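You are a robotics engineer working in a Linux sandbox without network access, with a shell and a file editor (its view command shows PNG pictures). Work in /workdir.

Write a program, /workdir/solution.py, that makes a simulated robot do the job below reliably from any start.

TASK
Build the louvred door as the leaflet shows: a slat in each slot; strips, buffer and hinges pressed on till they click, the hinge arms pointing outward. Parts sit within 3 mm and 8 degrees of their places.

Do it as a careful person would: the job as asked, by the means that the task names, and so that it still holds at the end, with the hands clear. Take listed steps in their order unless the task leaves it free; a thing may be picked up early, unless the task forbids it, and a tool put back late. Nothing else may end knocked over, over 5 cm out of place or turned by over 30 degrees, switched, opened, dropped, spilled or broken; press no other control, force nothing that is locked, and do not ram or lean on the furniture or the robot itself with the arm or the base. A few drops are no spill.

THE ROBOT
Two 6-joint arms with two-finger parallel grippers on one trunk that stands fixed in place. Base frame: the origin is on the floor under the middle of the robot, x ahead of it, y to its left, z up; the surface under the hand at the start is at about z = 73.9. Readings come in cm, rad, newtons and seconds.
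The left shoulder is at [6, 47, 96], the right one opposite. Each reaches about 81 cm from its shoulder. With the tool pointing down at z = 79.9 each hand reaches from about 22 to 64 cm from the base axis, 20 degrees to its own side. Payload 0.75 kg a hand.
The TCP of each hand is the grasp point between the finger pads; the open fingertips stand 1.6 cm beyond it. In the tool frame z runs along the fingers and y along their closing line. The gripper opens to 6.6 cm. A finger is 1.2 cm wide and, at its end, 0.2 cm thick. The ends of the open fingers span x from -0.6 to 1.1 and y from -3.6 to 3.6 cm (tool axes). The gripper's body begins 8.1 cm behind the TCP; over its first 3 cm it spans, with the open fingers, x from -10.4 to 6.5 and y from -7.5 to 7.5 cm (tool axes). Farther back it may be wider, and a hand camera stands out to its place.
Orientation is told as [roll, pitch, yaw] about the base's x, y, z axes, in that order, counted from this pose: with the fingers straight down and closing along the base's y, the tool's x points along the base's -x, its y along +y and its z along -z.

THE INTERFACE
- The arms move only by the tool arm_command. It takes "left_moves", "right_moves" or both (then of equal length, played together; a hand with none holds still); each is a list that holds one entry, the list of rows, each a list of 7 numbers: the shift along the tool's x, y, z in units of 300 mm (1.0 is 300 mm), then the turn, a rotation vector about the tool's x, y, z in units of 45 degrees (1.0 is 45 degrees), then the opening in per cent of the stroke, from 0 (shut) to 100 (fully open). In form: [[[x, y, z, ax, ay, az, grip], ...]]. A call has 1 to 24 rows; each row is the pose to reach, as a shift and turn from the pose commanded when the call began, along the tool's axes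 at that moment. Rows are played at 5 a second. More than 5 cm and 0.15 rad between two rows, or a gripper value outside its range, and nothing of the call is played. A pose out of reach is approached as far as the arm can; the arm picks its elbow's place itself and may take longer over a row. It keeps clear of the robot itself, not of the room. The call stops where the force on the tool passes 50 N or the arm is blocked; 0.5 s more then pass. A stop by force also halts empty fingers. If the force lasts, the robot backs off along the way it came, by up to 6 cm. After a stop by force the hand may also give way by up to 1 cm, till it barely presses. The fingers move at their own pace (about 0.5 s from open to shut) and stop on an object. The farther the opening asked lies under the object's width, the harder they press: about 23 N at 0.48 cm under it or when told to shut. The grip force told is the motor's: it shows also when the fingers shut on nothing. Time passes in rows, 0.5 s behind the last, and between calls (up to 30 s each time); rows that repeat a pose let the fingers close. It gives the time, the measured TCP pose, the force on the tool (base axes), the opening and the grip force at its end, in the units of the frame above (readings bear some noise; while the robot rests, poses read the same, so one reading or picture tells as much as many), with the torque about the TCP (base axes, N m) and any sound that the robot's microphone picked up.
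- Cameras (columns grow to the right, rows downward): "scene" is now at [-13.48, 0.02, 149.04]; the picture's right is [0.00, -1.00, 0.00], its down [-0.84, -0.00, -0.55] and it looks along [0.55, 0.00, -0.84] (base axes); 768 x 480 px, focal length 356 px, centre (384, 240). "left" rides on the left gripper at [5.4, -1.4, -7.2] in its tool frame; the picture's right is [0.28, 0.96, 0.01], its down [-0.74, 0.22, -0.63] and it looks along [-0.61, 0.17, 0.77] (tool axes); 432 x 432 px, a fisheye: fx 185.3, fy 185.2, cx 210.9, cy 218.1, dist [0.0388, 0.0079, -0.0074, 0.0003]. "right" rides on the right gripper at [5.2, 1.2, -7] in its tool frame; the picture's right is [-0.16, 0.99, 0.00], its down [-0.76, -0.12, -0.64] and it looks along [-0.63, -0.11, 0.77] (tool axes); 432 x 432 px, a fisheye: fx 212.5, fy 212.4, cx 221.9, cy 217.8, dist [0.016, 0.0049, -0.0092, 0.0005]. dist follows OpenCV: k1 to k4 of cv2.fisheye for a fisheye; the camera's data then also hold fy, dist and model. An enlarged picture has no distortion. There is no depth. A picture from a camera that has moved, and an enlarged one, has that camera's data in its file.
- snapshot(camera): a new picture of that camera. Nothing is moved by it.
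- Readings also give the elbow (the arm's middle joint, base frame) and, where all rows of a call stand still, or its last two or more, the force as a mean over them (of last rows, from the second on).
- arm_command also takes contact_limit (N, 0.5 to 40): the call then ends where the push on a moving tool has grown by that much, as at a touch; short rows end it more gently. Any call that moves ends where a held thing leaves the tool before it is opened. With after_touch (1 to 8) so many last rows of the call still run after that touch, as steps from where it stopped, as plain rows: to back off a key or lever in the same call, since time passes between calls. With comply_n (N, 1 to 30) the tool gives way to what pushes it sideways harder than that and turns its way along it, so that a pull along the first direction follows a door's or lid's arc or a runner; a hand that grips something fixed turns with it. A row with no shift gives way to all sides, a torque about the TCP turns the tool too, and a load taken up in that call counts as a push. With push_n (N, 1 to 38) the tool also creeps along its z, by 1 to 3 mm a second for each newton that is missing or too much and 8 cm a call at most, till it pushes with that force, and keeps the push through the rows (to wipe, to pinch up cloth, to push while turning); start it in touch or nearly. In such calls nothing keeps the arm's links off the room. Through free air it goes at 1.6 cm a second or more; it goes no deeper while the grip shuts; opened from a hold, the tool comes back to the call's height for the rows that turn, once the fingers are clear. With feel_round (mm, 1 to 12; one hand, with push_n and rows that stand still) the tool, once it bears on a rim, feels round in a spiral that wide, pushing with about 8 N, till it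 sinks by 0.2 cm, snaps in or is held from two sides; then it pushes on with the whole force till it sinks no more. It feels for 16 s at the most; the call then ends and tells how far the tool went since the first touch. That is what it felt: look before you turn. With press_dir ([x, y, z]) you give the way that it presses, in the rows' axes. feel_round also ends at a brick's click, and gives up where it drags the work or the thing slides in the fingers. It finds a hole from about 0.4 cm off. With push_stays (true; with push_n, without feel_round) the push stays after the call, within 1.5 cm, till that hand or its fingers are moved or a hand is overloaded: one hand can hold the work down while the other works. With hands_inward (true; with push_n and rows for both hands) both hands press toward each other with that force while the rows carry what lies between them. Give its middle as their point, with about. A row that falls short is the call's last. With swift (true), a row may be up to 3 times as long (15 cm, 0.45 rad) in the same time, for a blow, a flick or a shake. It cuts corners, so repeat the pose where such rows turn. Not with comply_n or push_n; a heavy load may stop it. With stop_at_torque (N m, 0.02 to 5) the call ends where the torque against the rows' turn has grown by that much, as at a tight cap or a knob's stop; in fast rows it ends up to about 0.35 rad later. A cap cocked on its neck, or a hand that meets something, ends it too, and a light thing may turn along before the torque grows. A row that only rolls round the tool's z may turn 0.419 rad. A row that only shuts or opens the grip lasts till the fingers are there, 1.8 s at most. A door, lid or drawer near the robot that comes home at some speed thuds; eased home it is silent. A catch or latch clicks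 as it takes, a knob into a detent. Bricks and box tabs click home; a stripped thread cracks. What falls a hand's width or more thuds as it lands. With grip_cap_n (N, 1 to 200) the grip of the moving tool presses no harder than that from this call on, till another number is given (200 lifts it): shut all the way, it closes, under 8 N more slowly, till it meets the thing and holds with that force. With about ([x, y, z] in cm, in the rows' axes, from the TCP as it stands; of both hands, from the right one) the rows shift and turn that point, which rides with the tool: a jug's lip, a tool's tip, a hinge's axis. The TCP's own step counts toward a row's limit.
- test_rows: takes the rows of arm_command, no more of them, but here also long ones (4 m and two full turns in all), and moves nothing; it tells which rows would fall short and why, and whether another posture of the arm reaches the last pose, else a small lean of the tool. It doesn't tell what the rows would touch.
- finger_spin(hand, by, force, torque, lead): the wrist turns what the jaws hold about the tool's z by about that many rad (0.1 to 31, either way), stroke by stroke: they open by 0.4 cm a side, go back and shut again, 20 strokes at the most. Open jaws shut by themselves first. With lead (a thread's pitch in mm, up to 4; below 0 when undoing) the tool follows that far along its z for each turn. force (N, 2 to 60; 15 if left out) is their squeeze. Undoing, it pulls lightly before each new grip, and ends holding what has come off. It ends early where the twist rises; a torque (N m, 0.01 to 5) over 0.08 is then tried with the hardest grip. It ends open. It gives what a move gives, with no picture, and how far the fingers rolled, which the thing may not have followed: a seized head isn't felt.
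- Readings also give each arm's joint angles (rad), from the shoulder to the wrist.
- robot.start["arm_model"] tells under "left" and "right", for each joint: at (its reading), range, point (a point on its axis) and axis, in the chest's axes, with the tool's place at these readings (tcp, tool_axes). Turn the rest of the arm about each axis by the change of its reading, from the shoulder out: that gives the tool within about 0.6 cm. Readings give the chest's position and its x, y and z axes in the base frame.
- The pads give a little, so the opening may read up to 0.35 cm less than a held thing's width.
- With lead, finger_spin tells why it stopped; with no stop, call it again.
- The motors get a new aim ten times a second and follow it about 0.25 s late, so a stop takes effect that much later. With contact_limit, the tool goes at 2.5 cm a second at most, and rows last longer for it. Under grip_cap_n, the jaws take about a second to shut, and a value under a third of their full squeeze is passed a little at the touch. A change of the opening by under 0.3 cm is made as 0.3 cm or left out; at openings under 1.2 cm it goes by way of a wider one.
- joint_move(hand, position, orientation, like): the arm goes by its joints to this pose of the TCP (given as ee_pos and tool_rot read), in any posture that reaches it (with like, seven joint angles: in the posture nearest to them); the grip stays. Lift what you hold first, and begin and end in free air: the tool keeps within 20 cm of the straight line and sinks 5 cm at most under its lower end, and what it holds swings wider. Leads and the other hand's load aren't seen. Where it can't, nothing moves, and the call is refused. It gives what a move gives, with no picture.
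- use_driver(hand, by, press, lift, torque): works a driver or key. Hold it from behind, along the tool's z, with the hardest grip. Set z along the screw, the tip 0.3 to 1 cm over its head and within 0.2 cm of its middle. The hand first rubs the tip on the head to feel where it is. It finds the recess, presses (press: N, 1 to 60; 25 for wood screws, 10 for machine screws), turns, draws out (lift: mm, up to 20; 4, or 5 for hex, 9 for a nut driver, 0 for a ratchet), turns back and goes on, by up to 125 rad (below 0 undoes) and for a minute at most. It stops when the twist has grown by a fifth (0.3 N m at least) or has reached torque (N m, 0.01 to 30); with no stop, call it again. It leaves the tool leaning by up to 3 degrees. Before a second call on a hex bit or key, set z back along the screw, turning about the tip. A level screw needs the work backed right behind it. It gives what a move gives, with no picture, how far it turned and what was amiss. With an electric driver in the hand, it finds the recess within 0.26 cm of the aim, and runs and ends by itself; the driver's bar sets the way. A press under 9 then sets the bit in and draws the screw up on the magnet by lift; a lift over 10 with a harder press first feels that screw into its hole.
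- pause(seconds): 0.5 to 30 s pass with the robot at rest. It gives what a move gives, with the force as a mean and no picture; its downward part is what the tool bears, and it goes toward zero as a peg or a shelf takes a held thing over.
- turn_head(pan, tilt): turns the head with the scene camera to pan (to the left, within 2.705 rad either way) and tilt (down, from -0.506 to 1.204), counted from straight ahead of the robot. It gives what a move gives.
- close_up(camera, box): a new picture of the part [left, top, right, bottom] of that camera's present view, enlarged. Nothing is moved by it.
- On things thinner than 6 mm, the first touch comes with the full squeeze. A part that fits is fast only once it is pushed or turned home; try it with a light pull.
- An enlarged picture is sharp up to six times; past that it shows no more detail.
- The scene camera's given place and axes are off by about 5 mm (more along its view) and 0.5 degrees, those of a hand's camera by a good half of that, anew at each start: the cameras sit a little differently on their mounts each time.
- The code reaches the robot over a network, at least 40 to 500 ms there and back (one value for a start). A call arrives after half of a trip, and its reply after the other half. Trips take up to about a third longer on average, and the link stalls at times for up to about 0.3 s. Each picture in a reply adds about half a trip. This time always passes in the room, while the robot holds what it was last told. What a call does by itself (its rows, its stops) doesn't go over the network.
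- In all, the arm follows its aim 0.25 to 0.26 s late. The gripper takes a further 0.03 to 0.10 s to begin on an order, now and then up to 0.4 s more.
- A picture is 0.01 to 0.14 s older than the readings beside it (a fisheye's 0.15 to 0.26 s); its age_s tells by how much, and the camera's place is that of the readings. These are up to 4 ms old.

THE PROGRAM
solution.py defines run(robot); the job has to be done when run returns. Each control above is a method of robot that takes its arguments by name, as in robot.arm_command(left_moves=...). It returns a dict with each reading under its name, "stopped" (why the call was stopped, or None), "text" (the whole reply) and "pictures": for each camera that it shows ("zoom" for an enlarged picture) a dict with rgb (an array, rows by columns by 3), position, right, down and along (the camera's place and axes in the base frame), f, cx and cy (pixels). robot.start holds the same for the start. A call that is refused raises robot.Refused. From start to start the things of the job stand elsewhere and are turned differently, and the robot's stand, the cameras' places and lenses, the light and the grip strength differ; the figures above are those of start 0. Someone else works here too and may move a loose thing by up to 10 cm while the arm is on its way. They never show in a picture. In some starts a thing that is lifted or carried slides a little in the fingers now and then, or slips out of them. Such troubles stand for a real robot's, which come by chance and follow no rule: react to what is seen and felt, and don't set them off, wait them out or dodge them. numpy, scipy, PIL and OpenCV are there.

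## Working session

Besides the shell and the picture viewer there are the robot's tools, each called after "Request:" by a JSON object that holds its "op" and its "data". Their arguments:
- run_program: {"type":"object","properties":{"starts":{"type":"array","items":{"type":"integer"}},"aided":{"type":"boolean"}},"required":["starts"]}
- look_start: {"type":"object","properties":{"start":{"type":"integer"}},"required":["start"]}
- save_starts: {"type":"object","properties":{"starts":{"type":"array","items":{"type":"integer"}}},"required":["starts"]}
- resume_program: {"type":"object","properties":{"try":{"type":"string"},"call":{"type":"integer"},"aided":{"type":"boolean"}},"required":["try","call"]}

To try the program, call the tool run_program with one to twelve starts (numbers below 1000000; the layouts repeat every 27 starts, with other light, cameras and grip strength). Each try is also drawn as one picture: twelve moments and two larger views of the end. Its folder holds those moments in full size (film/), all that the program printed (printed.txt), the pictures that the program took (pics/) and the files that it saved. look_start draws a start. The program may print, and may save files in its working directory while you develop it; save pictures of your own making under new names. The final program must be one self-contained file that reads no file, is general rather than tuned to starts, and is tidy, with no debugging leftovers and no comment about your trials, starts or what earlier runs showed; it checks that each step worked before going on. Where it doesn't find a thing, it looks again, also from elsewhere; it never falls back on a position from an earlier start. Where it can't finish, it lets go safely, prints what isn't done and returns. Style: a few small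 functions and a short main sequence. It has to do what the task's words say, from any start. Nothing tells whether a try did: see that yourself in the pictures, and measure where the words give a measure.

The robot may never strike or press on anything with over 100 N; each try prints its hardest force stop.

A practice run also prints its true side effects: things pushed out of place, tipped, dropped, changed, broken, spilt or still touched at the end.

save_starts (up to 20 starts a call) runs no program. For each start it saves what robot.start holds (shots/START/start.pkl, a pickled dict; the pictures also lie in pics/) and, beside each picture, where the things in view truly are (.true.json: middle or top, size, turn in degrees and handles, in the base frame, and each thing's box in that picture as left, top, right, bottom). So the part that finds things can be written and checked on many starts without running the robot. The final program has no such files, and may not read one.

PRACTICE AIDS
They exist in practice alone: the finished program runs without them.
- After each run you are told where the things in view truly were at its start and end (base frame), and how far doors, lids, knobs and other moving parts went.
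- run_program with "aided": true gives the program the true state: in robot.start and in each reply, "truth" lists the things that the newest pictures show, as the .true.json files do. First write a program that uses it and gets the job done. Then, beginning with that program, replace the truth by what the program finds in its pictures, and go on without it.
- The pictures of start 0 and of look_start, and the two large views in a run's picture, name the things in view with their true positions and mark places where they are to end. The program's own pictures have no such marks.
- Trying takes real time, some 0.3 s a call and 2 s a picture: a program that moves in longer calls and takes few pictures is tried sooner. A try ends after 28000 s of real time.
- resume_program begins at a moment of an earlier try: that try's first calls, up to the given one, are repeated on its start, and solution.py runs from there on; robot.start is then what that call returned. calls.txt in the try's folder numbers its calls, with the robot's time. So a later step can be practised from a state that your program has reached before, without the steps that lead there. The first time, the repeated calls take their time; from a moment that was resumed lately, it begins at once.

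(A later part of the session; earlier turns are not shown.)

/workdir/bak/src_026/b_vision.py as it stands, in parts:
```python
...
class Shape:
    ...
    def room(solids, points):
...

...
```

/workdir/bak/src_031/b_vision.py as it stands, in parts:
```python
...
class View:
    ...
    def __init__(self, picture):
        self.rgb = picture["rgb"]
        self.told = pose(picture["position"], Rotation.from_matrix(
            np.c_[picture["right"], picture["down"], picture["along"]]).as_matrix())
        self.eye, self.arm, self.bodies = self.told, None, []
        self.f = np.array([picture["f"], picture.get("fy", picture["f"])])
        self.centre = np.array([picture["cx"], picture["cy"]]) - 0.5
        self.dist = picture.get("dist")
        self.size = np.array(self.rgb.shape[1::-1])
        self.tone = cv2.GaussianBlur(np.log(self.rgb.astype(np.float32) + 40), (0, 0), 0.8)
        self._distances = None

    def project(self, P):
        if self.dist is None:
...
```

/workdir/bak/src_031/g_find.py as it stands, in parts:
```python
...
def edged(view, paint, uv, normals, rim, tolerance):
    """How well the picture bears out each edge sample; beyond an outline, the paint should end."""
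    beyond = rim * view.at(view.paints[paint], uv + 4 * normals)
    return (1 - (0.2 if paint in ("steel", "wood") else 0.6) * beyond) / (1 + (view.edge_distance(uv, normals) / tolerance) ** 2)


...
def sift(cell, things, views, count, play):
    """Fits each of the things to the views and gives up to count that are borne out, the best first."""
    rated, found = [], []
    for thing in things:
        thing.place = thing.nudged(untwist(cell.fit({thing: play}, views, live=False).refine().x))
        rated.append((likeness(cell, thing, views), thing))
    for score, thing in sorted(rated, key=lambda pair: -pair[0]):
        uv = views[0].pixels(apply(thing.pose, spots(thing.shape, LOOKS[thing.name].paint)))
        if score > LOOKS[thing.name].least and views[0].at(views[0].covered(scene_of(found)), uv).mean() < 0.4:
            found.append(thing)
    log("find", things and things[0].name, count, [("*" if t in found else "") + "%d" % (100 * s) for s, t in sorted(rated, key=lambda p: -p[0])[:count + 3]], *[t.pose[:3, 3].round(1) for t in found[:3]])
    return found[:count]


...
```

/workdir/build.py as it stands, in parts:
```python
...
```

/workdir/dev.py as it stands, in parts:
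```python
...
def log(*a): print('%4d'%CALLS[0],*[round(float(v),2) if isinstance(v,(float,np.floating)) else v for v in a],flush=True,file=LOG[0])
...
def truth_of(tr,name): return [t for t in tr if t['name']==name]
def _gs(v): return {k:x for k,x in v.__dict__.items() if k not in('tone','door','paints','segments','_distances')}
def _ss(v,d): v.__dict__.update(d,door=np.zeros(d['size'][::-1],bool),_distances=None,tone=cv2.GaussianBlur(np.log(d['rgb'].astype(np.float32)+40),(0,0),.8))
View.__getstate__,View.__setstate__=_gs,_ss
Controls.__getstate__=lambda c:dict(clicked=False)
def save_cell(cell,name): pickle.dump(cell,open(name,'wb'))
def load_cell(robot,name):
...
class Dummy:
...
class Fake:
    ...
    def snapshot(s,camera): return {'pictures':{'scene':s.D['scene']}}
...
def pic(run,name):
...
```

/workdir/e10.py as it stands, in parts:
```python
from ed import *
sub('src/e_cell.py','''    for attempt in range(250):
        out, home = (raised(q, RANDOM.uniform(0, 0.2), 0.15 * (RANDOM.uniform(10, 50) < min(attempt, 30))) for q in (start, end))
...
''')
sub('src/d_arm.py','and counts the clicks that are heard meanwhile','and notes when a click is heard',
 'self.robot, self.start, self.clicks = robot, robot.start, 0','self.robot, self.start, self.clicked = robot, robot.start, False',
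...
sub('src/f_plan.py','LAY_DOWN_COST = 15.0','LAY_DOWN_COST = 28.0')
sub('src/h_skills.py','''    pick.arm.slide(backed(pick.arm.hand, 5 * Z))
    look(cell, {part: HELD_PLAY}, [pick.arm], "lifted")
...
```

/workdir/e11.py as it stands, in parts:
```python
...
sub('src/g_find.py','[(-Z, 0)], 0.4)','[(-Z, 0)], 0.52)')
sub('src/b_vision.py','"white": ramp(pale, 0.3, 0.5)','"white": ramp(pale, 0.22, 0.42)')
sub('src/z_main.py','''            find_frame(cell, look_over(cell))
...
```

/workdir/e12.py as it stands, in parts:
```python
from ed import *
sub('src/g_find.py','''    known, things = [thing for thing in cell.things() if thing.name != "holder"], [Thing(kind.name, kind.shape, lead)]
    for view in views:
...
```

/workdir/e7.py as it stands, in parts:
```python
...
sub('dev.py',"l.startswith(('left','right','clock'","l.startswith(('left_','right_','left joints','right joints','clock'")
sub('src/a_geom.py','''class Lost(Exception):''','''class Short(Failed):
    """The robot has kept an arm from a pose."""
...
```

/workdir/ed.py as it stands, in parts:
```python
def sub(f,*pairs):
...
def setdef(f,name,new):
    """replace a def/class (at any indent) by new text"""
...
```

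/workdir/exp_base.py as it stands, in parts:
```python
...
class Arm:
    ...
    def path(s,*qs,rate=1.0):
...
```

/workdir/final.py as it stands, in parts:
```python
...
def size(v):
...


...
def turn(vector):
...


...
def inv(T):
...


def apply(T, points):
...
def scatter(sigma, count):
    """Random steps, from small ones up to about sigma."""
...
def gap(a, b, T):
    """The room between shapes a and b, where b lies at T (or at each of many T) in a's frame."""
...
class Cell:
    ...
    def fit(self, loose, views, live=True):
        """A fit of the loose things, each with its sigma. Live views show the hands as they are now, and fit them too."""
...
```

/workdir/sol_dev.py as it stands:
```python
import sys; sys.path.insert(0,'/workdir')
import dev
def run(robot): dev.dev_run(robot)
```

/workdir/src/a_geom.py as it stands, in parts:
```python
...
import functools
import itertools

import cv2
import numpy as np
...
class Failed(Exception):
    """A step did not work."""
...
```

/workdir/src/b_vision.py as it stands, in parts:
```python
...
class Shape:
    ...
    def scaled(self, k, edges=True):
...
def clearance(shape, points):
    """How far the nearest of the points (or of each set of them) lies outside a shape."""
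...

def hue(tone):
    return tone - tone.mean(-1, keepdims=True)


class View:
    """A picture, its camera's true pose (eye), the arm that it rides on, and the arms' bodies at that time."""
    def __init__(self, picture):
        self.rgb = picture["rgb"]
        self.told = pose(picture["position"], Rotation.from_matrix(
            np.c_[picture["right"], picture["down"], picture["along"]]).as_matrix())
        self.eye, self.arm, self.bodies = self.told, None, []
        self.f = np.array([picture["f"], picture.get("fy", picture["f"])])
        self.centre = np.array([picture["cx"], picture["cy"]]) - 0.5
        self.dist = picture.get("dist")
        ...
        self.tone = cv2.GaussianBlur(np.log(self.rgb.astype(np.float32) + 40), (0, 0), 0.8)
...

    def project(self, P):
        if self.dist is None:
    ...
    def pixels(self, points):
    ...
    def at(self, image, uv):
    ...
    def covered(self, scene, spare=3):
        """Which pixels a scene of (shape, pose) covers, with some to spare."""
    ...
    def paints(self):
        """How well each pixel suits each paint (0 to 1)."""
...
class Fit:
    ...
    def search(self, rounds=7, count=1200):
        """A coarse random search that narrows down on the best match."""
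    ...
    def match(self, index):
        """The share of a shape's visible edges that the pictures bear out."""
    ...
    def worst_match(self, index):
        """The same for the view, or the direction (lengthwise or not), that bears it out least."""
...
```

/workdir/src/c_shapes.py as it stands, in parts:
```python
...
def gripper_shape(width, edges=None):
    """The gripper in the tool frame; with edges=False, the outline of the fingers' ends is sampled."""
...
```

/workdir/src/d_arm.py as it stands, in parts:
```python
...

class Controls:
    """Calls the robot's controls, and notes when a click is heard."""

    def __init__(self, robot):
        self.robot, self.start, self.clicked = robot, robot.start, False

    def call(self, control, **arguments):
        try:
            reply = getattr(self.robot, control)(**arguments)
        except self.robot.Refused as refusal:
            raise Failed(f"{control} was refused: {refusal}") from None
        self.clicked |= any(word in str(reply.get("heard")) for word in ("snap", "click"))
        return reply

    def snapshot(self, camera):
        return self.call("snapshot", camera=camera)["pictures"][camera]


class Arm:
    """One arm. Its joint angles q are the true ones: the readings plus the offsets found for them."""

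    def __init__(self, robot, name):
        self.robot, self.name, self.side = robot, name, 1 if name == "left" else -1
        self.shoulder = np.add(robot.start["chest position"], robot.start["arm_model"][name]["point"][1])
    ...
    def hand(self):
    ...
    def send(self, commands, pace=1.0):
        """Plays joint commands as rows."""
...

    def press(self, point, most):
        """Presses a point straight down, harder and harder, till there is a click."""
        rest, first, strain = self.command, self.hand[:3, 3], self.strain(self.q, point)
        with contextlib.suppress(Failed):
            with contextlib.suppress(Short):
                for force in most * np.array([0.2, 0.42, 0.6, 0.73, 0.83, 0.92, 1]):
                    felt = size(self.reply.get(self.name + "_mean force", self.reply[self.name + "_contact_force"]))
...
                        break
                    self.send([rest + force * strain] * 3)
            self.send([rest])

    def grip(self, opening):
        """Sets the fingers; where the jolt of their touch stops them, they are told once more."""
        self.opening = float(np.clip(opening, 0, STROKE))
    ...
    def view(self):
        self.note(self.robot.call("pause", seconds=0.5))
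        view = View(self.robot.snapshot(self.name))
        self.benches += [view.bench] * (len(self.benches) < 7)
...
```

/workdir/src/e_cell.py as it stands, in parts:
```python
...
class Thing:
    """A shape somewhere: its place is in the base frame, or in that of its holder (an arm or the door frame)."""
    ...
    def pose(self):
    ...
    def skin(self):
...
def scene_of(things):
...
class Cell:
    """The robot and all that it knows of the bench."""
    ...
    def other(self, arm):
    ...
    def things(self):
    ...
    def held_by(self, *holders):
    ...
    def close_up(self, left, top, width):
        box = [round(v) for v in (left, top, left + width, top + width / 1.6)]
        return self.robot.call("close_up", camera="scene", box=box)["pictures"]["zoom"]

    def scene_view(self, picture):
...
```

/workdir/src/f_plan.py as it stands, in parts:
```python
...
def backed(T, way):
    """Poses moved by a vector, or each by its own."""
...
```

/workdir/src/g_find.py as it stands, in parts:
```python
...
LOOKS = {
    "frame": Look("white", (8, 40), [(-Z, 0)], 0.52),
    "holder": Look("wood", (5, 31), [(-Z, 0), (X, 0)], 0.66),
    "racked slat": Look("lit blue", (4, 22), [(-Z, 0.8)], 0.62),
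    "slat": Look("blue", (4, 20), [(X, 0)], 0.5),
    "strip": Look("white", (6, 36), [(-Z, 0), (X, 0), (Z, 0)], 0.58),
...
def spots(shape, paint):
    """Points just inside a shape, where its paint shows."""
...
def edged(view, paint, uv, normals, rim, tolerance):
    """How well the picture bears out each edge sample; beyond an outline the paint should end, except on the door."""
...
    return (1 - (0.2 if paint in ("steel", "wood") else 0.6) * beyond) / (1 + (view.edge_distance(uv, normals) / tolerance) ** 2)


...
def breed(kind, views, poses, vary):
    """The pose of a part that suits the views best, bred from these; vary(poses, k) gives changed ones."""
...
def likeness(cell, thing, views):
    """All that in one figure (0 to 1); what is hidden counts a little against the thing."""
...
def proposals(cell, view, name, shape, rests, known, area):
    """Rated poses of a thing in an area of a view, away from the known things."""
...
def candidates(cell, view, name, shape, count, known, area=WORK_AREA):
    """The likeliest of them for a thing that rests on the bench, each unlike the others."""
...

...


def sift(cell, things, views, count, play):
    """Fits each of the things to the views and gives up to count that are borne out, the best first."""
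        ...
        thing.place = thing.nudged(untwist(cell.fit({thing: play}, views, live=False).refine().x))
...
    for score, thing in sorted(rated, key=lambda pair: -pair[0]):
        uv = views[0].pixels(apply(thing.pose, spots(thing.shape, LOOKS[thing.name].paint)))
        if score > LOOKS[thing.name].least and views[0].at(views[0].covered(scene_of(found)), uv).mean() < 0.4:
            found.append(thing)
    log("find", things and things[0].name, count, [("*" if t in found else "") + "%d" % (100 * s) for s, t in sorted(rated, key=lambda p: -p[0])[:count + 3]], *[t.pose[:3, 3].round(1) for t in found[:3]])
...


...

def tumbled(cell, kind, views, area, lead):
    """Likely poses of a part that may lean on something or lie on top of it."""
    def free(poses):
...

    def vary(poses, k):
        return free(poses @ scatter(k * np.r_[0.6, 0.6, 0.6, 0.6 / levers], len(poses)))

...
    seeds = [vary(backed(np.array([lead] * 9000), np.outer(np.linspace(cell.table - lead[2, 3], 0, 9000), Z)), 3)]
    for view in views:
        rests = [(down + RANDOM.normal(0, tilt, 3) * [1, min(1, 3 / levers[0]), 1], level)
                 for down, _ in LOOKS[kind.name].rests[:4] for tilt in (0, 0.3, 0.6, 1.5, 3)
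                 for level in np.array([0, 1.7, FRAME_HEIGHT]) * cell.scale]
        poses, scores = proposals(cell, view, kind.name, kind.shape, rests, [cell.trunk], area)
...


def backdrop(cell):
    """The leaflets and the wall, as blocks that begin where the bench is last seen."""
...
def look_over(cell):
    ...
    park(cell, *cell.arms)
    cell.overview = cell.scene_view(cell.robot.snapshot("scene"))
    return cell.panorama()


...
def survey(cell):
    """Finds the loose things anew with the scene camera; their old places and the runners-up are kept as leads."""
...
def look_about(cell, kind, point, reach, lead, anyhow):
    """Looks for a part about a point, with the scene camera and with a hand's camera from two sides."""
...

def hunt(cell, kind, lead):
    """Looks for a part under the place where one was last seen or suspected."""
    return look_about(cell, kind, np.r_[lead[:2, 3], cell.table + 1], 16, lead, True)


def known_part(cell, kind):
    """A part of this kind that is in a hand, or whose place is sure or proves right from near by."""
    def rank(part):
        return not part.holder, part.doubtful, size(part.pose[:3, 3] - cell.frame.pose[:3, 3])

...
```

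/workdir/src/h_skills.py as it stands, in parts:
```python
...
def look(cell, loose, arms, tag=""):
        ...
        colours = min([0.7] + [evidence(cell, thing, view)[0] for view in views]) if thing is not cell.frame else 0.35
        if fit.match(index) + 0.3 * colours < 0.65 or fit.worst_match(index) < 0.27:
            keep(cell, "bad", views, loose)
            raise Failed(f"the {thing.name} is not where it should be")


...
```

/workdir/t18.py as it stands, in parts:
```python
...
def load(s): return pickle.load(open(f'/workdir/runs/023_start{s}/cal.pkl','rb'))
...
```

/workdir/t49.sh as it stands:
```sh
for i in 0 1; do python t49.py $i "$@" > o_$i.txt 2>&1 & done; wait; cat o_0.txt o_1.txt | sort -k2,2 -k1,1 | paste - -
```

```bash
cd /workdir; cat > e13.py <<'E'
from ed import *
sub('src/g_find.py','''beyond an outline, the paint should end."""
    beyond = rim * view.at(view.paints[paint], uv + 4 * normals)
''','''beyond an outline the paint should end, except on the door."""
    beyond = rim * view.at(view.paints[paint], uv + 4 * normals) * ~view.at(view.door, uv + 4 * normals)
''','''    for view in views:
        things += candidates(cell, view, kind.name''','''    for view in views:
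        view.door = view.covered(scene_of([cell.frame] + cell.held_by(cell.frame)))
        things += candidates(cell, view, kind.name''',
'''        rated.append((likeness(cell, thing, views), thing))
''','''        rated.append((likeness(cell, thing, views) * unobstructed(cell, thing.shape, thing.pose[None])[0], thing))
''','def sift(','''def unobstructed(cell, shape, poses):
    """At which poses a shape is not sunk in the door, another part or the backdrop."""
    points = apply(poses, spots(shape, None))[:, :, None]
    solids = [thing for thing in cell.things() if thing.name not in ("rack", "holder")]
    return np.any([clearance(thing.bulk, apply(inv(thing.pose), points)) < 0 for thing in solids], 0).mean(1) < 0.3


def sift(''')
setdef('src/g_find.py','tumbled','''
def tumbled(cell, kind, views, area, lead):
    """Likely poses of a part that may lean on something or lie on top of it."""
    def free(poses):
        poses = poses[cell.room(cell.arms[0], core, poses) > -0.15]
        return poses[unobstructed(cell, kind.shape, poses)]

    def vary(poses, k):
        return free(poses @ scatter(k * np.r_[0.6, 0.6, 0.6, 0.6 / levers], len(poses)))

    core, levers = kind.shape.scaled(0.87), np.array([size(np.cross(kind.shape.skin, axis)).max() for axis in (X, Y, Z)])
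    seeds = [vary(backed(np.array([lead] * 9000), np.outer(RANDOM.uniform(cell.table - lead[2, 3], 0, 9000), Z)), 3)]
    for view in views:
        rests = [(down + RANDOM.normal(0, tilt, 3) * [1, min(1, 3 / levers[0]), 1], level)
                 for down, _ in LOOKS[kind.name].rests[:4] for tilt in (0, 0.3, 0.6, 1.5, 3)
                 for level in np.array([0, 1.7, FRAME_HEIGHT]) * cell.scale]
        poses, scores = proposals(cell, view, kind.name, kind.shape, rests, [cell.trunk], area)
        seeds.append(free(poses[np.argsort(-scores)[:5000]]))
    return [Thing(kind.name, kind.shape, breed(kind, views, poses, vary)) for poses in seeds if len(poses)]
''')
sub('src/b_vision.py','''        self._distances = None

    def project''','''        self.door, self._distances = np.zeros(self.size[::-1], bool), None

    def project''')
sub('dev.py',"v.__dict__.update(d,_distances=None,","v.__dict__.update(d,door=np.zeros(d['size'][::-1],bool),_distances=None,","not in('tone',","not in('tone','door',")
E
python e13.py; sed -i 's/RANDOM.uniform(cell.table - lead\[2, 3\], 0, 9000), Z)), 3)/np.linspace(cell.table - lead[2, 3], 0, 9000), Z)), 3)/' src/g_find.py; sed -i 's/R.append((lk(c,t,v),t))/R.append((lk(c,t,v)*unobstructed(c,t.shape,t.pose[None])[0],t))/' t49.py; sh t49.sh 'slat|strip'
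```

```text
03127/k0331 slat true 86 false 45 OK 12s	03127/k0512 slat true 79 false 20 OK 14s
03130/k0318 slat true 76 false 19 OK 11s	03130/k0764 slat true 0 false 52 WRONG 13s
03130/k0860 slat true 0 false 11 none 3s	03130/k0869 slat true 88 false 38 OK 15s
03131/k0491 slat true 77 false 50 OK 8s	03132/k0487 slat true 87 false 0 OK 9s
03134/k0659 slat true 49 false 35 MISS 12s	03134/k0693 slat true 59 false 25 OK 13s
03138/k0161 slat true 57 false 41 OK 11s	03232/k0152 slat true 92 false 7 OK 8s
03243/k0312 slat true 76 false 23 OK 10s	03243/k1083 slat true 58 false 46 OK 10s
03246/k0355 slat true 89 false 22 OK 13s	03127/k0899 strip true 65 false 23 OK 30s
03127/k0988 strip true 0 false 33 none 24s	03127/k0998 strip true 70 false 29 OK 28s
03130/k1043 strip true 78 false 37 OK 27s	03232/k0775 strip true 76 false 19 OK 27s
03242/k0753 strip true 70 false 35 OK 27s	03242/k0843 strip true 0 false 35 none 13s
03242/k0854 strip true 0 false 34 none 19s	03242/k0870 strip true 0 false 50 none 25s
03242/k0900 strip true 0 false 61 WRONG 26s	
```

```bash
cd /workdir && python -c "
import cv2,numpy as np
cv2.imwrite('v.png',np.vstack([cv2.imread('o1/h%s.png'%n) for n in '03130k0764 03134k0659 03134k0693 03138k0161 03242k0900'.split()]))"
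```

```text
[ WARN:0@0.012] global loadsave.cpp:275 findDecoder imread_('o1/h03130k0764.png'): can't open/read file: check file path/integrity
[ WARN:0@0.013] global loadsave.cpp:275 findDecoder imread_('o1/h03134k0659.png'): can't open/read file: check file path/integrity
[ WARN:0@0.013] global loadsave.cpp:275 findDecoder imread_('o1/h03134k0693.png'): can't open/read file: check file path/integrity
[ WARN:0@0.013] global loadsave.cpp:275 findDecoder imread_('o1/h03138k0161.png'): can't open/read file: check file path/integrity
[ WARN:0@0.013] global loadsave.cpp:275 findDecoder imread_('o1/h03242k0900.png'): can't open/read file: check file path/integrity
Traceback (most recent call last):
  File "<string>", line 3, in <module>
    cv2.imwrite('v.png',np.vstack([cv2.imread('o1/h%s.png'%n) for n in '03130k0764 03134k0659 03134k0693 03138k0161 03242k0900'.split()]))
    ~~~~~~~~~~~^^^^^^^^^^^^^^^^^^^^^^^^^^^^^^^^^^^^^^^^^^^^^^^^^^^^^^^^^^^^^^^^^^^^^^^^^^^^^^^^^^^^^^^^^^^^^^^^^^^^^^^^^^^^^^^^^^^^^^^^^^^
cv2.error: OpenCV(4.12.0) :-1: error: (-5:Bad argument) in function 'imwrite'
> Overload resolution failed:
>  - img data type = object is not supported
>  - Expected Ptr<cv::UMat> for argument 'img'
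```

View /workdir/v.png

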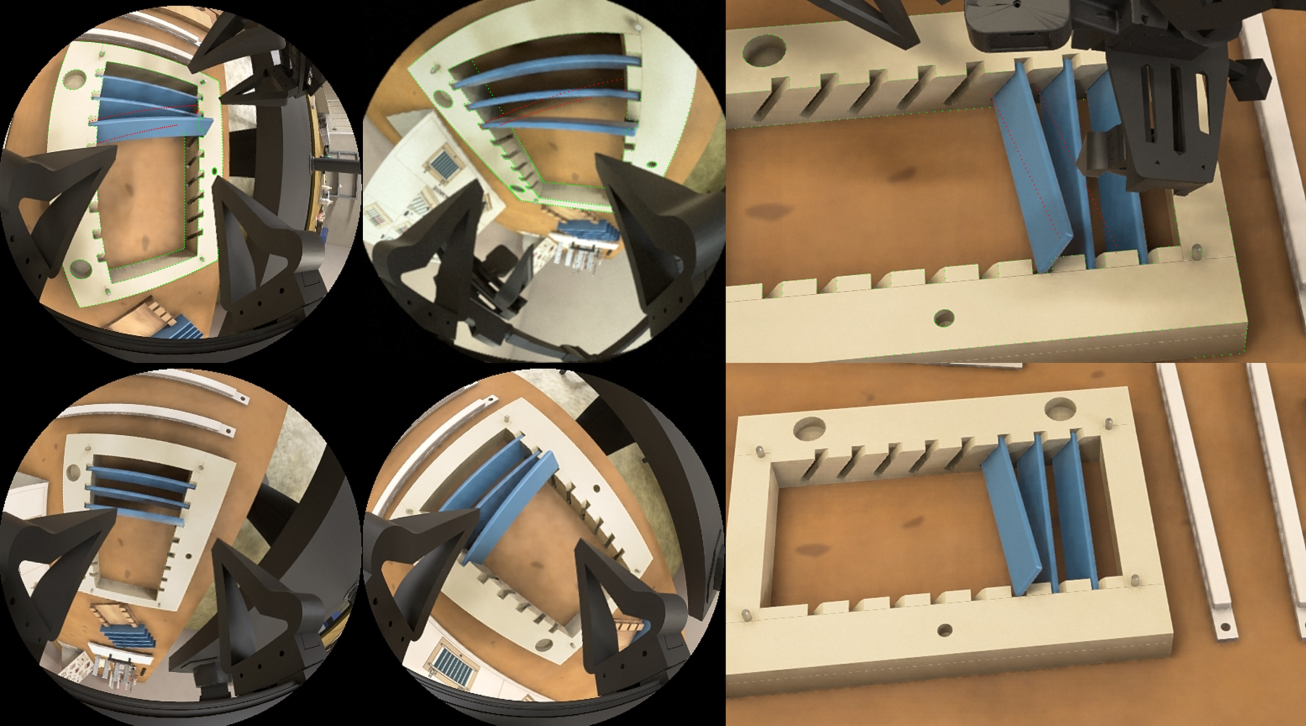

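```bash
cd /workdir && ls -ld o1; mkdir -p hb; sed -i 's#o1/h{#hb/h{#' t49.py; sh t49.sh '30/k0764|34/k0659|34/k0693|38/k0161|42/k0900'; python -c "
import cv2,numpy as np
cv2.imwrite('v.png',np.vstack([cv2.imread('hb/h%s.png'%n) for n in '03130k0764 03134k0659 03134k0693 03138k0161 03242k0900'.split()]))"
```

```text
-rw-r--r-- 1 agent agent 1827 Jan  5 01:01 o1
03130/k0764 slat true 0 false 67 WRONG 13s	03134/k0659 slat true 50 false 45 OK 13s
03134/k0693 slat true 59 false 25 OK 13s	03138/k0161 slat true 54 false 35 OK 10s
03242/k0900 strip true 0 false 63 WRONG 26s	
```

View /workdir/v.png

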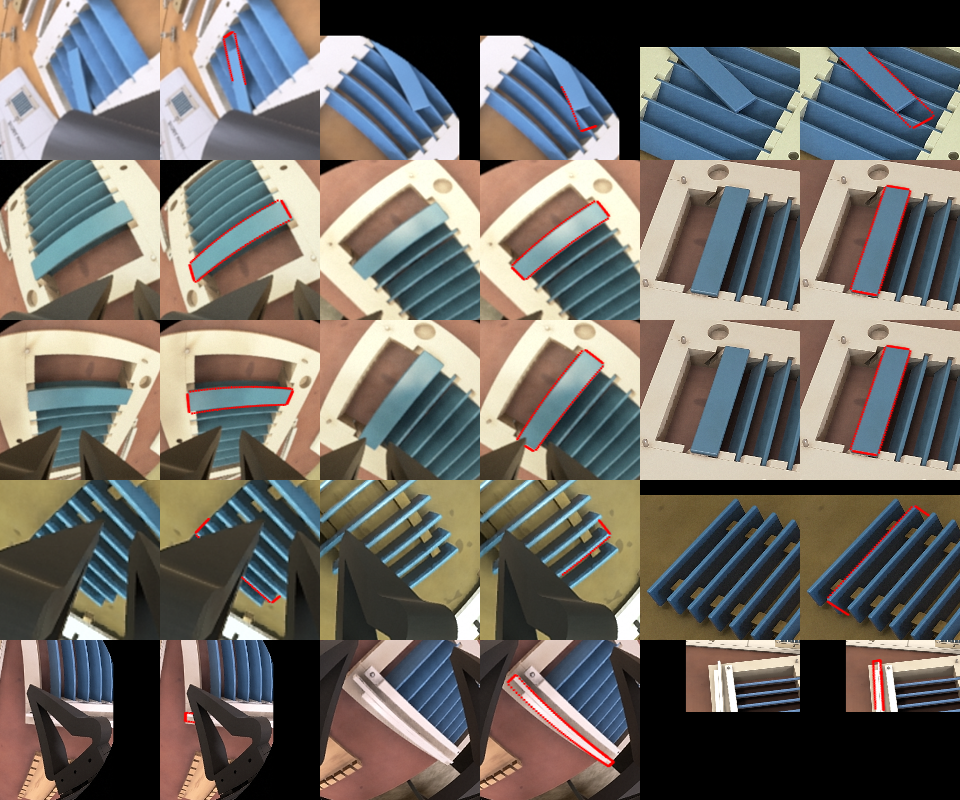

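```bash
cd /workdir && cat > t50.py <<'E'
from dev import *
rows=[]
for d in sorted(glob.glob('shots/*'),key=lambda d:int(d.split('/')[1])):
    s=int(d.split('/')[1]); st=pickle.load(open(d+'/start.pkl','rb')); cell=Cell(Dummy(st))
    for cam in ('scene','left'):
        v=View(st['pictures'][cam]); tr=json.load(open(glob.glob(d+f'/pics/*{cam}.true.json')[0]))['things']
        T=v.tone.reshape(-1,3); L=T.mean(1); w=np.median(T[L>=np.quantile(L,.97)],0); cool=v.tone[...,2]-v.tone[...,0]
        m=np.zeros(cool.shape,bool)
        for t in truth_of(tr,'louvre slat'): l,u,r,b=np.array(t['box']).astype(int).clip(0); m[u:b,l:r]=True
        m&=cool>w[2]-w[0]+.18; m&=v.tone[...,2]>np.log(110)
        if m.sum()<60: continue
        c=cool[m]; lit=v.tone[...,2][m]; top=lit>=np.quantile(lit,.85)
        rows.append((s,cam=='left',w[2]-w[0],np.median(c[top]),np.median(c),np.quantile(c,.9)))
R=np.array(rows)
for k in (0,1):
    r=R[R[:,1]==k]; print(len(r)); print(r[np.argsort(r[:,5])[:6]].round(2)); print(np.quantile(np.c_[r[:,2:],r[:,3:]-r[:,2:3]],[0,.1,.5,.9,1],0).round(2),np.corrcoef(r[:,2],r[:,5])[0,1])
E
python t50.py
```

```text
Traceback (most recent call last):
  File "/workdir/t50.py", line 9, in <module>
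    for t in truth_of(tr,'louvre slat'): l,u,r,b=np.array(t['box']).astype(int).clip(0); m[u:b,l:r]=True
                                                          ~^^^^^^^
KeyError: 'box'
```

```bash
cd /workdir && python -c "
import json,glob; print(json.load(open(glob.glob('shots/3/pics/*left.true.json')[0]))['things'][1])"; K=$(python -c "
import json,glob; print([k for k in json.load(open(glob.glob('shots/3/pics/*left.true.json')[0]))['things'][1] if 'box' in k or 'pix' in k][0])"); sed -i "s/t\['box'\]/t['$K']/" t50.py; python t50.py
```

```text
{'name': 'louvre slat', 'centre': [36.1, 35.6, 77.2], 'size': [3.0, 14.8, 0.6], 'yaw': 81.0, 'tilt': 90, 'foot_top_z': [75.7, 78.7], 'box': [288, 144, 309, 221]}Traceback (most recent call last):
  File "/workdir/t50.py", line 9, in <module>
    for t in truth_of(tr,'louvre slat'): l,u,r,b=np.array(t['box']).astype(int).clip(0); m[u:b,l:r]=True
                                                          ~^^^^^^^
KeyError: 'box'
```

```bash
cd /workdir && sed -i "s/t\['box'\]/t.get('box',[0,0,0,0])/" t50.py; python t50.py
```

```text
60
[[62.    0.   -0.12  0.14  0.1   0.16]
 [35.    0.   -0.13  0.14  0.12  0.17]
 [ 3.    0.   -0.08  0.17  0.14  0.18]
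 [16.    0.   -0.05  0.19  0.17  0.19]
 [ 8.    0.   -0.11  0.17  0.14  0.21]
 [67.    0.   -0.08  0.18  0.16  0.21]]
[[-0.18  0.14  0.1   0.16  0.22  0.22  0.24]
 [-0.12  0.17  0.16  0.22  0.26  0.24  0.28]
 [-0.04  0.26  0.26  0.33  0.3   0.3   0.37]
 [-0.    0.36  0.34  0.42  0.38  0.37  0.45]
 [ 0.08  0.4   0.4   0.5   0.43  0.46  0.56]] 0.537975053437164
60
[[45.    1.   -0.11  0.17  0.16  0.2 ]
 [17.    1.   -0.09  0.16  0.17  0.22]
 [34.    1.   -0.1   0.14  0.15  0.23]
 [28.    1.   -0.02  0.18  0.2   0.23]
 [16.    1.   -0.08  0.16  0.18  0.24]
 [35.    1.   -0.01  0.22  0.21  0.26]]
[[-0.14  0.14  0.15  0.2   0.2   0.22  0.25]
 [-0.09  0.2   0.21  0.27  0.25  0.26  0.32]
 [-0.02  0.29  0.27  0.34  0.31  0.31  0.38]
 [ 0.02  0.36  0.35  0.42  0.41  0.38  0.46]
 [ 0.04  0.49  0.49  0.56  0.5   0.5   0.58]] 0.4581710999345091
```

```bash
cd /workdir; cat > t51.py <<'E'
"""offline survey under colour casts: t51.py half cast gain [regex]"""
from dev import *
import dev,re
cast,gain=map(float,sys.argv[2:4]); G=gain*np.exp([-cast/2,0,cast/2])
def tint(p): p['rgb']=(p['rgb']*G).clip(0,255).astype(np.uint8); return p
runs=[os.path.basename(d) for d in sorted(glob.glob('runs/028_*')+glob.glob('runs/03[12]_*')) if glob.glob(d+'/cell*.pkl') and '032_start32' not in d]
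if len(sys.argv)>4: runs=[r for r in runs if re.search(sys.argv[4],r)]
lk=likeness; dev.log=lambda *a:None; dev.show_things=lambda *a:None
for run in runs[int(sys.argv[1])::2]:
    cell=load_cell(None,min(glob.glob(f'runs/{run}/cell*.pkl'),key=lambda f:int(re.findall(r'cell(\d+)',f)[0])))
    names=sorted((os.path.basename(f)[:-4] for f in glob.glob(f'runs/{run}/pics/*.png')),key=lambda n:int(n.split('_')[0]))
    i=next(i for i,n in enumerate(names) if n.endswith('scene') and np.array_equal(pic(run,n)['rgb'],cell.overview.rgb))
    t=[tint(pic(run,n)) for n in names[i+1:i+7]]; cell.overview=None; cell.overview=cell.scene_view(tint(pic(run,names[i])))
    v=cell.scene_view({**t[0],'rgb':np.vstack([np.hstack([p['rgb'] for p in t[i:i+3]]) for i in (0,3)])})
    old=cell.parts+[f for f in cell.fixtures if f.name=='holder']; cell.parts=[]; cell.fixtures=[]
    R=[]; dev.likeness=lambda c,t,v:(R.append((lk(c,t,v),t)),R[-1][0])[1]; dev.look_over=lambda c:v
    try: survey(cell)
    except Failed as e: print(run,e); continue
    out=[]
    for name in ('racked slat','strip','hinge','buffer','holder'):
        same=lambda a,b:a.name==b.name==name and size(a.skin.mean(0)-b.skin.mean(0))<1.2
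        tr=[max([s for s,t in R if same(t,o)],default=0) for o in old if o.name==name]
        got=sum(any(same(p,o) for p in cell.parts+cell.fixtures) for o in old)
        out.append('%s %d%s'%(name[:3],100*min(tr,default=0),'' if got==len(tr) else ' !%d/%d'%(got,len(tr))))
    print(run[-2:],*out,flush=True)
E
cat > t51.sh <<'E'
for i in 0 1; do python t51.py $i "$@" > o_$i.txt 2>&1 & done; wait; cat o_0.txt o_1.txt | sort | paste - -
E
time sh t51.sh 0 1
```

```text
27 rac 76 str 71 hin 69 buf 81 hol 80	28 rac 88 str 74 hin 73 buf 69 hol 80
29 rac 89 str 67 hin 57 buf 50 hol 76	30 rac 85 str 76 hin 69 buf 75 hol 73
31 rac 74 str 77 hin 65 buf 63 hol 76	32 rac 87 str 84 hin 70 buf 53 hol 78
33 rac 87 str 66 hin 64 buf 86 hol 83	34 rac 86 str 63 hin 65 buf 65 hol 79
35 rac 86 str 67 hin 63 buf 73 hol 77	36 rac 75 str 90 hin 67 buf 75 hol 77
37 rac 76 str 72 hin 66 buf 39 hol 77	38 rac 76 str 80 hin 74 buf 71 hol 80
39 rac 86 str 70 hin 66 buf 68 hol 79	41 rac 86 str 74 hin 74 buf 78 hol 78
42 rac 84 str 80 hin 67 buf 75 hol 77	43 rac 88 str 79 hin 62 buf 41 hol 82
44 rac 75 str 84 hin 68 buf 0 hol 77	45 rac 88 str 70 hin 70 buf 77 hol 76
46 rac 82 str 68 hin 73 buf 72 hol 75	
real	1m23.355s
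user	2m33.343s
sys	0m2.300s
```

```bash
cd /workdir && echo warm; sh t51.sh -.15 1; echo cool; sh t51.sh .15 1
```

```text
warm
27 rac 76 str 71 hin 69 buf 81 hol 80	28 rac 88 str 74 hin 73 buf 73 hol 80
29 rac 90 str 66 hin 57 buf 43 hol 76	30 rac 85 str 75 !1/2 hin 69 buf 73 hol 74
31 rac 0 !7/8 str 76 hin 62 buf 35 hol 75	32 rac 87 str 84 hin 70 buf 42 hol 78
33 rac 84 str 66 !1/2 hin 65 buf 82 hol 83	34 rac 38 !0/8 str 62 hin 63 buf 0 !0/1 hol 80
35 rac 63 str 67 hin 63 buf 49 hol 77	36 rac 68 str 90 hin 67 buf 77 hol 77
37 rac 76 str 71 hin 65 buf 39 hol 78	38 rac 76 str 80 hin 73 buf 64 hol 80
39 rac 86 str 69 hin 64 buf 45 hol 79	41 rac 84 str 74 hin 72 buf 79 hol 78
42 rac 85 str 79 hin 65 buf 58 hol 77	43 rac 81 str 79 hin 63 buf 31 !0/1 hol 81
44 rac 56 !4/7 str 83 hin 68 buf 0 hol 77	45 rac 72 str 73 hin 69 buf 76 hol 76
46 rac 85 str 67 hin 72 buf 66 hol 75	
cool
27 rac 76 str 72 hin 69 buf 80 hol 79	28 rac 88 str 43 !0/2 hin 70 buf 29 !0/1 hol 80
29 rac 89 str 68 hin 59 buf 38 hol 76	30 rac 86 str 76 hin 70 buf 75 hol 73
31 rac 72 str 78 hin 66 buf 63 hol 76	32 rac 87 str 84 hin 70 buf 42 !0/1 hol 79
33 rac 87 str 67 hin 64 buf 87 hol 83	34 rac 86 str 64 hin 67 buf 82 hol 80
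35 rac 86 str 68 hin 64 buf 75 hol 77	36 rac 75 str 90 hin 68 buf 74 hol 75
37 rac 76 str 72 hin 67 buf 38 hol 78	38 rac 75 !6/7 str 81 hin 74 buf 73 hol 80
39 rac 86 str 71 hin 67 buf 74 hol 78	41 rac 86 str 75 hin 74 buf 77 hol 79
42 rac 84 str 81 hin 67 buf 75 hol 77	43 rac 87 str 80 hin 62 buf 42 hol 81
44 rac 75 str 85 hin 68 buf 0 hol 78	45 rac 88 str 72 hin 70 buf 78 hol 76
46 rac 81 str 71 hin 73 buf 72 hol 75	
```

```bash
cd /workdir && cat > t52.py <<'E'
from dev import *
rows={'scene':[],'right':[]}
def c(p): m=np.median(p.astype(float),0); return np.log(m[2]/m[0])
for d in sorted(glob.glob('shots/*'),key=lambda d:int(d.split('/')[1])):
    s=int(d.split('/')[1]); st=pickle.load(open(d+'/start.pkl','rb')); cell=Cell(Dummy(st))
    for cam in rows:
        v=View(st['pictures'][cam]); tr=json.load(open(glob.glob(d+f'/pics/*{cam}.true.json')[0]))['things']
        I=cv2.GaussianBlur(v.rgb,(0,0),.7); P=I.reshape(-1,3); L=P.mean(1)
        a=c(P[L>=np.quantile(L,.97)]); U=P[P.max(1)<245]; b=c(U[U.min(1)>=np.quantile(U.min(1),.97)]); b2=c(U[U.mean(1)>=np.quantile(U.mean(1),.95)])
        if cam=='scene': g=c(v.at(I,v.pixels(np.array([(x,y,84) for x in (8,10,12,15) for y in range(-20,21,2)]))))
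        else: arm=cell.arms[1]; m=cv2.erode(v.covered([(gripper_shape(6.6),arm.hand)],1).astype(np.uint8),np.ones((15,15)))>0; g=c(I[m&(I.mean(2)>25)])
        S=[v.at(I,v.pixels(apply(pose(t['centre'])@turn(Z*t['yaw']*DEG),np.array([(x,y,.7) for x in range(-12,13) for y in (-1,-.5,0,.5,1)])))) for t in truth_of(tr,'cover strip')]
        if not S: continue
        S=np.concatenate(S); S=S[S[:,2]>=np.quantile(S[:,2],.8)]
        if np.median(S.max(1))<248 and np.median(S[:,2])>130: rows[cam].append((c(S),a,b,b2,g))
for cam,r in rows.items():
    r=np.array(r); D=np.c_[r[:,0],r[:,:1]-r[:,1:]]; print(cam,len(r),'raw, bright, unsat-min, unsat-mean, grey'); print(D.std(0)); print(np.quantile(D,[0,.1,.5,.9,1],0).round(2))
E
python t52.py
```

```text
scene 49 raw, bright, unsat-min, unsat-mean, grey
[0.058 0.036 0.036 0.035 0.049]
[[-0.24 -0.19 -0.19 -0.17 -0.12]
 [-0.13 -0.03 -0.01 -0.01 -0.06]
 [-0.04  0.01  0.01  0.02 -0.02]
 [ 0.    0.03  0.04  0.05  0.05]
 [ 0.12  0.06  0.06  0.07  0.12]]
right 39 raw, bright, unsat-min, unsat-mean, grey
[0.057 0.04  0.037 0.048 0.06 ]
[[-0.17 -0.13 -0.1  -0.09 -0.11]
 [-0.13 -0.04 -0.04 -0.03 -0.01]
 [-0.05  0.01  0.01  0.02  0.06]
 [ 0.02  0.03  0.04  0.07  0.13]
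 [ 0.09  0.05  0.08  0.18  0.17]]
```

```bash
cd /workdir && grep -n "snapshot\|close_up" src/*.py | cut -c1-160; cat > e14.py <<'E'
from ed import *
setdef('src/d_arm.py','Controls','''
class Controls:
    """Calls the robot's controls, and notes whether a part has been heard to click home and not to pop out again."""

    def __init__(self, robot):
        self.robot, self.start, self.clicked = robot, robot.start, False
        self.gains = {camera: white_balance(picture["rgb"]) for camera, picture in robot.start["pictures"].items()}

    def call(self, control, **arguments):
        try:
            reply = getattr(self.robot, control)(**arguments)
        except self.robot.Refused as refusal:
            raise Failed(f"{control} was refused: {refusal}") from None
        for sound in re.findall("snap|click|pop", str(reply.get("heard"))):
            self.clicked = sound != "pop"
        return reply

    def picture(self, camera, box=None):
        """A picture, or a part of it enlarged, without the camera's colour cast."""
        reply = self.call("close_up", camera=camera, box=box) if box else self.call("snapshot", camera=camera)
        picture = reply["pictures"]["zoom" if box else camera]
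        return {**picture, "rgb": (picture["rgb"] * self.gains[camera]).round().clip(0, 255).astype(np.uint8)}
''')
sub('src/d_arm.py','self.robot.snapshot(self.name)','self.robot.picture(self.name)')
sub('src/g_find.py','cell.robot.snapshot("scene")','cell.robot.picture("scene")')
sub('src/e_cell.py','''        box = [round(v) for v in (left, top, left + width, top + width / 1.6)]
        return self.robot.call("close_up", camera="scene", box=box)["pictures"]["zoom"]
''','''        return self.robot.picture("scene", [round(v) for v in (left, top, left + width, top + width / 1.6)])
''')
sub('src/a_geom.py','import itertools\n','import itertools\nimport re\n')
sub('src/b_vision.py','def hue(tone):','''def white_balance(rgb):
    """Gains that make the palest part of a picture white; what is overexposed doesn't count."""
    pixels = cv2.GaussianBlur(rgb, (0, 0), 0.7).reshape(-1, 3)
    paleness = pixels.min(1) * (pixels.max(1) < 245)
    white = np.median(pixels[paleness >= np.quantile(paleness, 0.97)], 0)
    return white.max() / white


def hue(tone):''')
sub('dev.py','dict(clicked=False)','dict(clicked=False,gains=getattr(c,"gains",dict.fromkeys(("scene","left","right"),1.)))')
setdef('src/g_find.py','hunt','''
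def hunt(cell, kind, lead):
    """Looks for a part under the place where one was last seen or suspected, and again if it shows up aside of that."""
    found = look_about(cell, kind, np.r_[lead[:2, 3], cell.table + 1], 16, lead, True)
    if not found or size((found.pose - lead)[:2, 3]) < 4:
        return found
    cell.parts.remove(found)
    return look_about(cell, kind, found.skin.mean(0), size(kind.shape.skin).max() + 4, found.pose, True)
''')
sub('t51.py',"def tint(p): p['rgb']=(p['rgb']*G)","def tint(p): p['rgb']=(p['rgb']*G*white_balance(pic(run,'000_scene')['rgb']))")
E
python e14.py; python build.py; sh t51.sh 0 1; echo; sh t51.sh .06 1 | grep '!'; echo; sh t51.sh -.06 1 | grep '!'
```

```text
src/d_arm.py:27:    def snapshot(self, camera):
src/d_arm.py:28:        return self.call("snapshot", camera=camera)["pictures"][camera]
src/d_arm.py:160:        view = View(self.robot.snapshot(self.name))
src/e_cell.py:73:    def close_up(self, left, top, width):
src/e_cell.py:75:        return self.robot.call("close_up", camera="scene", box=box)["pictures"]["zoom"]
src/e_cell.py:88:        return self.scene_view(self.close_up(*middle - half, 2 * half[0]))
src/e_cell.py:96:        tiles = [[self.close_up(left + i * width, top + j * width / 1.6, width) for i in range(3)] for j in range(2)]
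src/g_find.py:254:    cell.overview = cell.scene_view(cell.robot.snapshot("scene"))
1908 lines
undefined set() unused {'run'}
27 rac 75 str 72 hin 69 buf 82 hol 80	28 rac 88 str 77 hin 73 buf 64 hol 80
29 rac 89 str 68 hin 57 buf 47 hol 76	30 rac 86 str 76 hin 69 buf 75 hol 74
31 rac 73 str 77 hin 67 buf 59 hol 76	32 rac 87 str 85 hin 70 buf 54 hol 75
33 rac 86 str 67 hin 65 buf 86 hol 83	34 rac 86 str 64 hin 66 buf 77 hol 80
35 rac 85 str 68 hin 64 buf 76 hol 77	36 rac 75 str 90 hin 67 buf 77 hol 77
37 rac 76 str 72 hin 67 buf 37 hol 78	38 rac 76 !6/7 str 81 hin 74 buf 72 hol 80
39 rac 86 str 71 hin 67 buf 74 hol 79	41 rac 86 str 74 hin 74 buf 78 hol 79
42 rac 84 str 81 hin 68 buf 74 hol 77	43 rac 87 str 80 hin 64 buf 42 hol 81
44 rac 75 str 84 hin 68 buf 0 hol 77	45 rac 88 str 71 hin 70 buf 77 hol 76
46 rac 82 str 71 hin 73 buf 72 hol 75	

37 rac 76 str 72 hin 67 buf 40 hol 78	38 rac 76 !6/7 str 81 hin 74 buf 72 hol 80

31 rac 70 !7/8 str 77 hin 66 buf 65 hol 76	32 rac 87 str 85 hin 70 buf 79 hol 78
33 rac 86 str 66 !1/2 hin 65 buf 86 hol 83	34 rac 86 str 63 hin 65 buf 61 hol 80
```

```bash
cd /workdir; sed 's/^    out=\[\]/    out=[]; im=draw(v,[(t.shape,inv(v.eye)@t.pose) for t in cell.parts],2); uv=v.pixels(np.concatenate([p.skin for p in cell.parts if p.name=="racked slat"])); a,b=(2*uv.min(0)-80).astype(int).clip(0),(2*uv.max(0)+80).astype(int); vsave([im[a[1]:b[1],a[0]:b[0]]]); [print(round(s,2),t in cell.parts,t.pose[:3,3]) for s,t in sorted(R,key=lambda p:-p[0]) if t.name=="racked slat" and s>.5]/' t51.py > t53.py; python t53.py 0 0 1 start38
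```

```text
0.91 True [35.557 31.043 75.605]
0.91 True [36.724 33.821 75.599]
0.9 True [34.39  28.26  75.616]
0.9 True [37.885 36.597 75.598]
0.78 True [42.593 47.734 75.591]
0.78 False [41.362 44.912 75.604]
0.77 True [40.145 42.083 75.625]
0.77 False [39.041 39.374 75.6  ]
0.53 False [31.742 29.375 75.608]
38 rac 76 !6/7 str 81 hin 76 buf 72 hol 80
```

View /workdir/v.png

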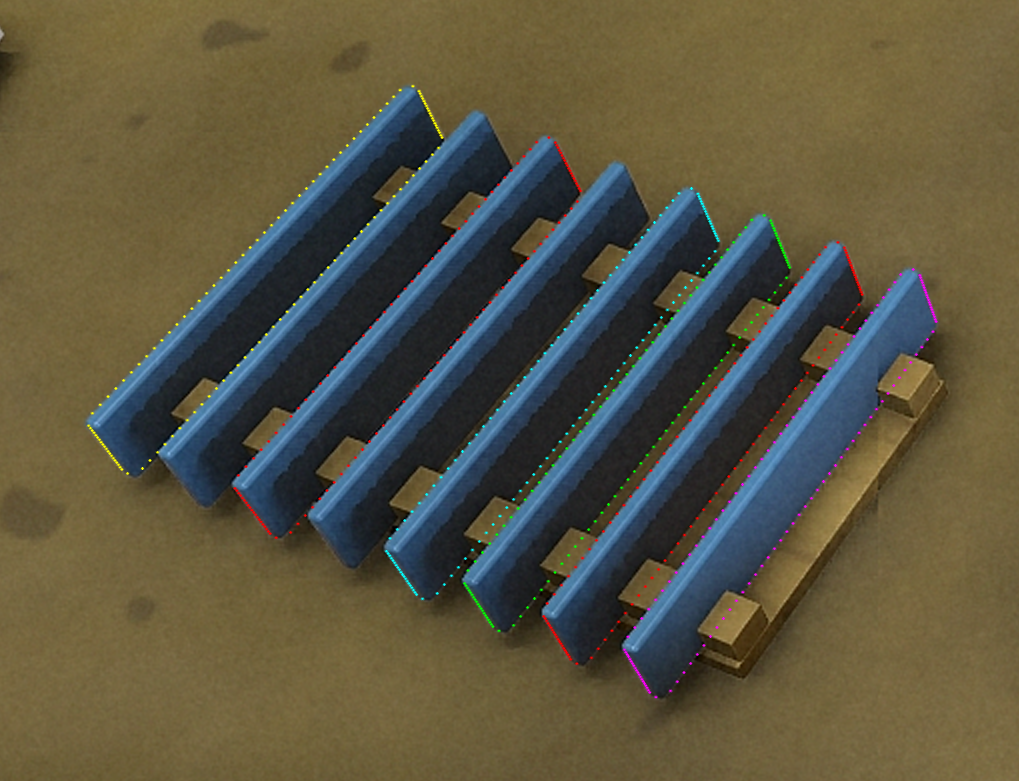

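```bash
cd /workdir && cat > e15.py <<'E'
from ed import *
sub('src/g_find.py','''        if score > LOOKS[thing.name].least and views[0].at(views[0].covered(scene_of(found)), uv).mean() < 0.4:
''','''        near = [other for other in found if gap(other.bulk, thing.bulk, inv(other.pose) @ thing.pose) < 1.5]
        if score > LOOKS[thing.name].least and views[0].at(views[0].covered(scene_of(near)), uv).mean() < 0.4:
''')
setdef('src/d_arm.py','press','''
    def press(self, point, most):
        """Presses a point straight down, harder and harder, till there is a click; then eases off without pulling."""
        rest, read, first, strain = self.command, self.read, self.hand[:3, 3], self.strain(self.q, point)
        with contextlib.suppress(Failed):
            with contextlib.suppress(Short):
                for force in most * np.array([0.2, 0.42, 0.6, 0.73, 0.83, 0.92, 1]):
                    felt = size(self.reply.get(self.name + "_mean force", self.reply[self.name + "_contact_force"]))
                    log("   press", force, felt, self.robot.clicked, self.hand[:3, 3] - first)
                    if self.robot.clicked or felt > 45 or size(self.hand[:3, 3] - first) > 1.2:
                        break
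                    self.send([rest + force * strain] * 3)
            self.send(list(np.linspace(self.command, rest + self.read - read + 3 * strain, 7)))
            log("   eased", self.reply[self.name + "_contact_force"], self.hand[:3, 3] - first)
''')
sub('src/h_skills.py','''        if fit.match(index) + 0.3 * colours < 0.65 or fit.worst_match(index) < 0.27:
''','''        seated = thing is part and not part.holder and len(loose) > 1
        if fit.match(index) + 0.3 * colours < 0.65 or fit.worst_match(index) < (0.46 if seated else 0.27):
''')
E
python e15.py; python build.py; sh t51.sh 0 1 'start(38|44|31|33)'; cp -r src bak/src_033; cp sol_dev.py solution.py
```

```text
1910 lines
undefined set() unused {'run'}
31 rac 73 str 77 hin 67 buf 66 hol 76	33 rac 86 str 67 hin 65 buf 86 hol 83
38 rac 76 str 81 hin 76 buf 72 hol 80	44 rac 75 str 84 hin 68 buf 0 hol 77
```

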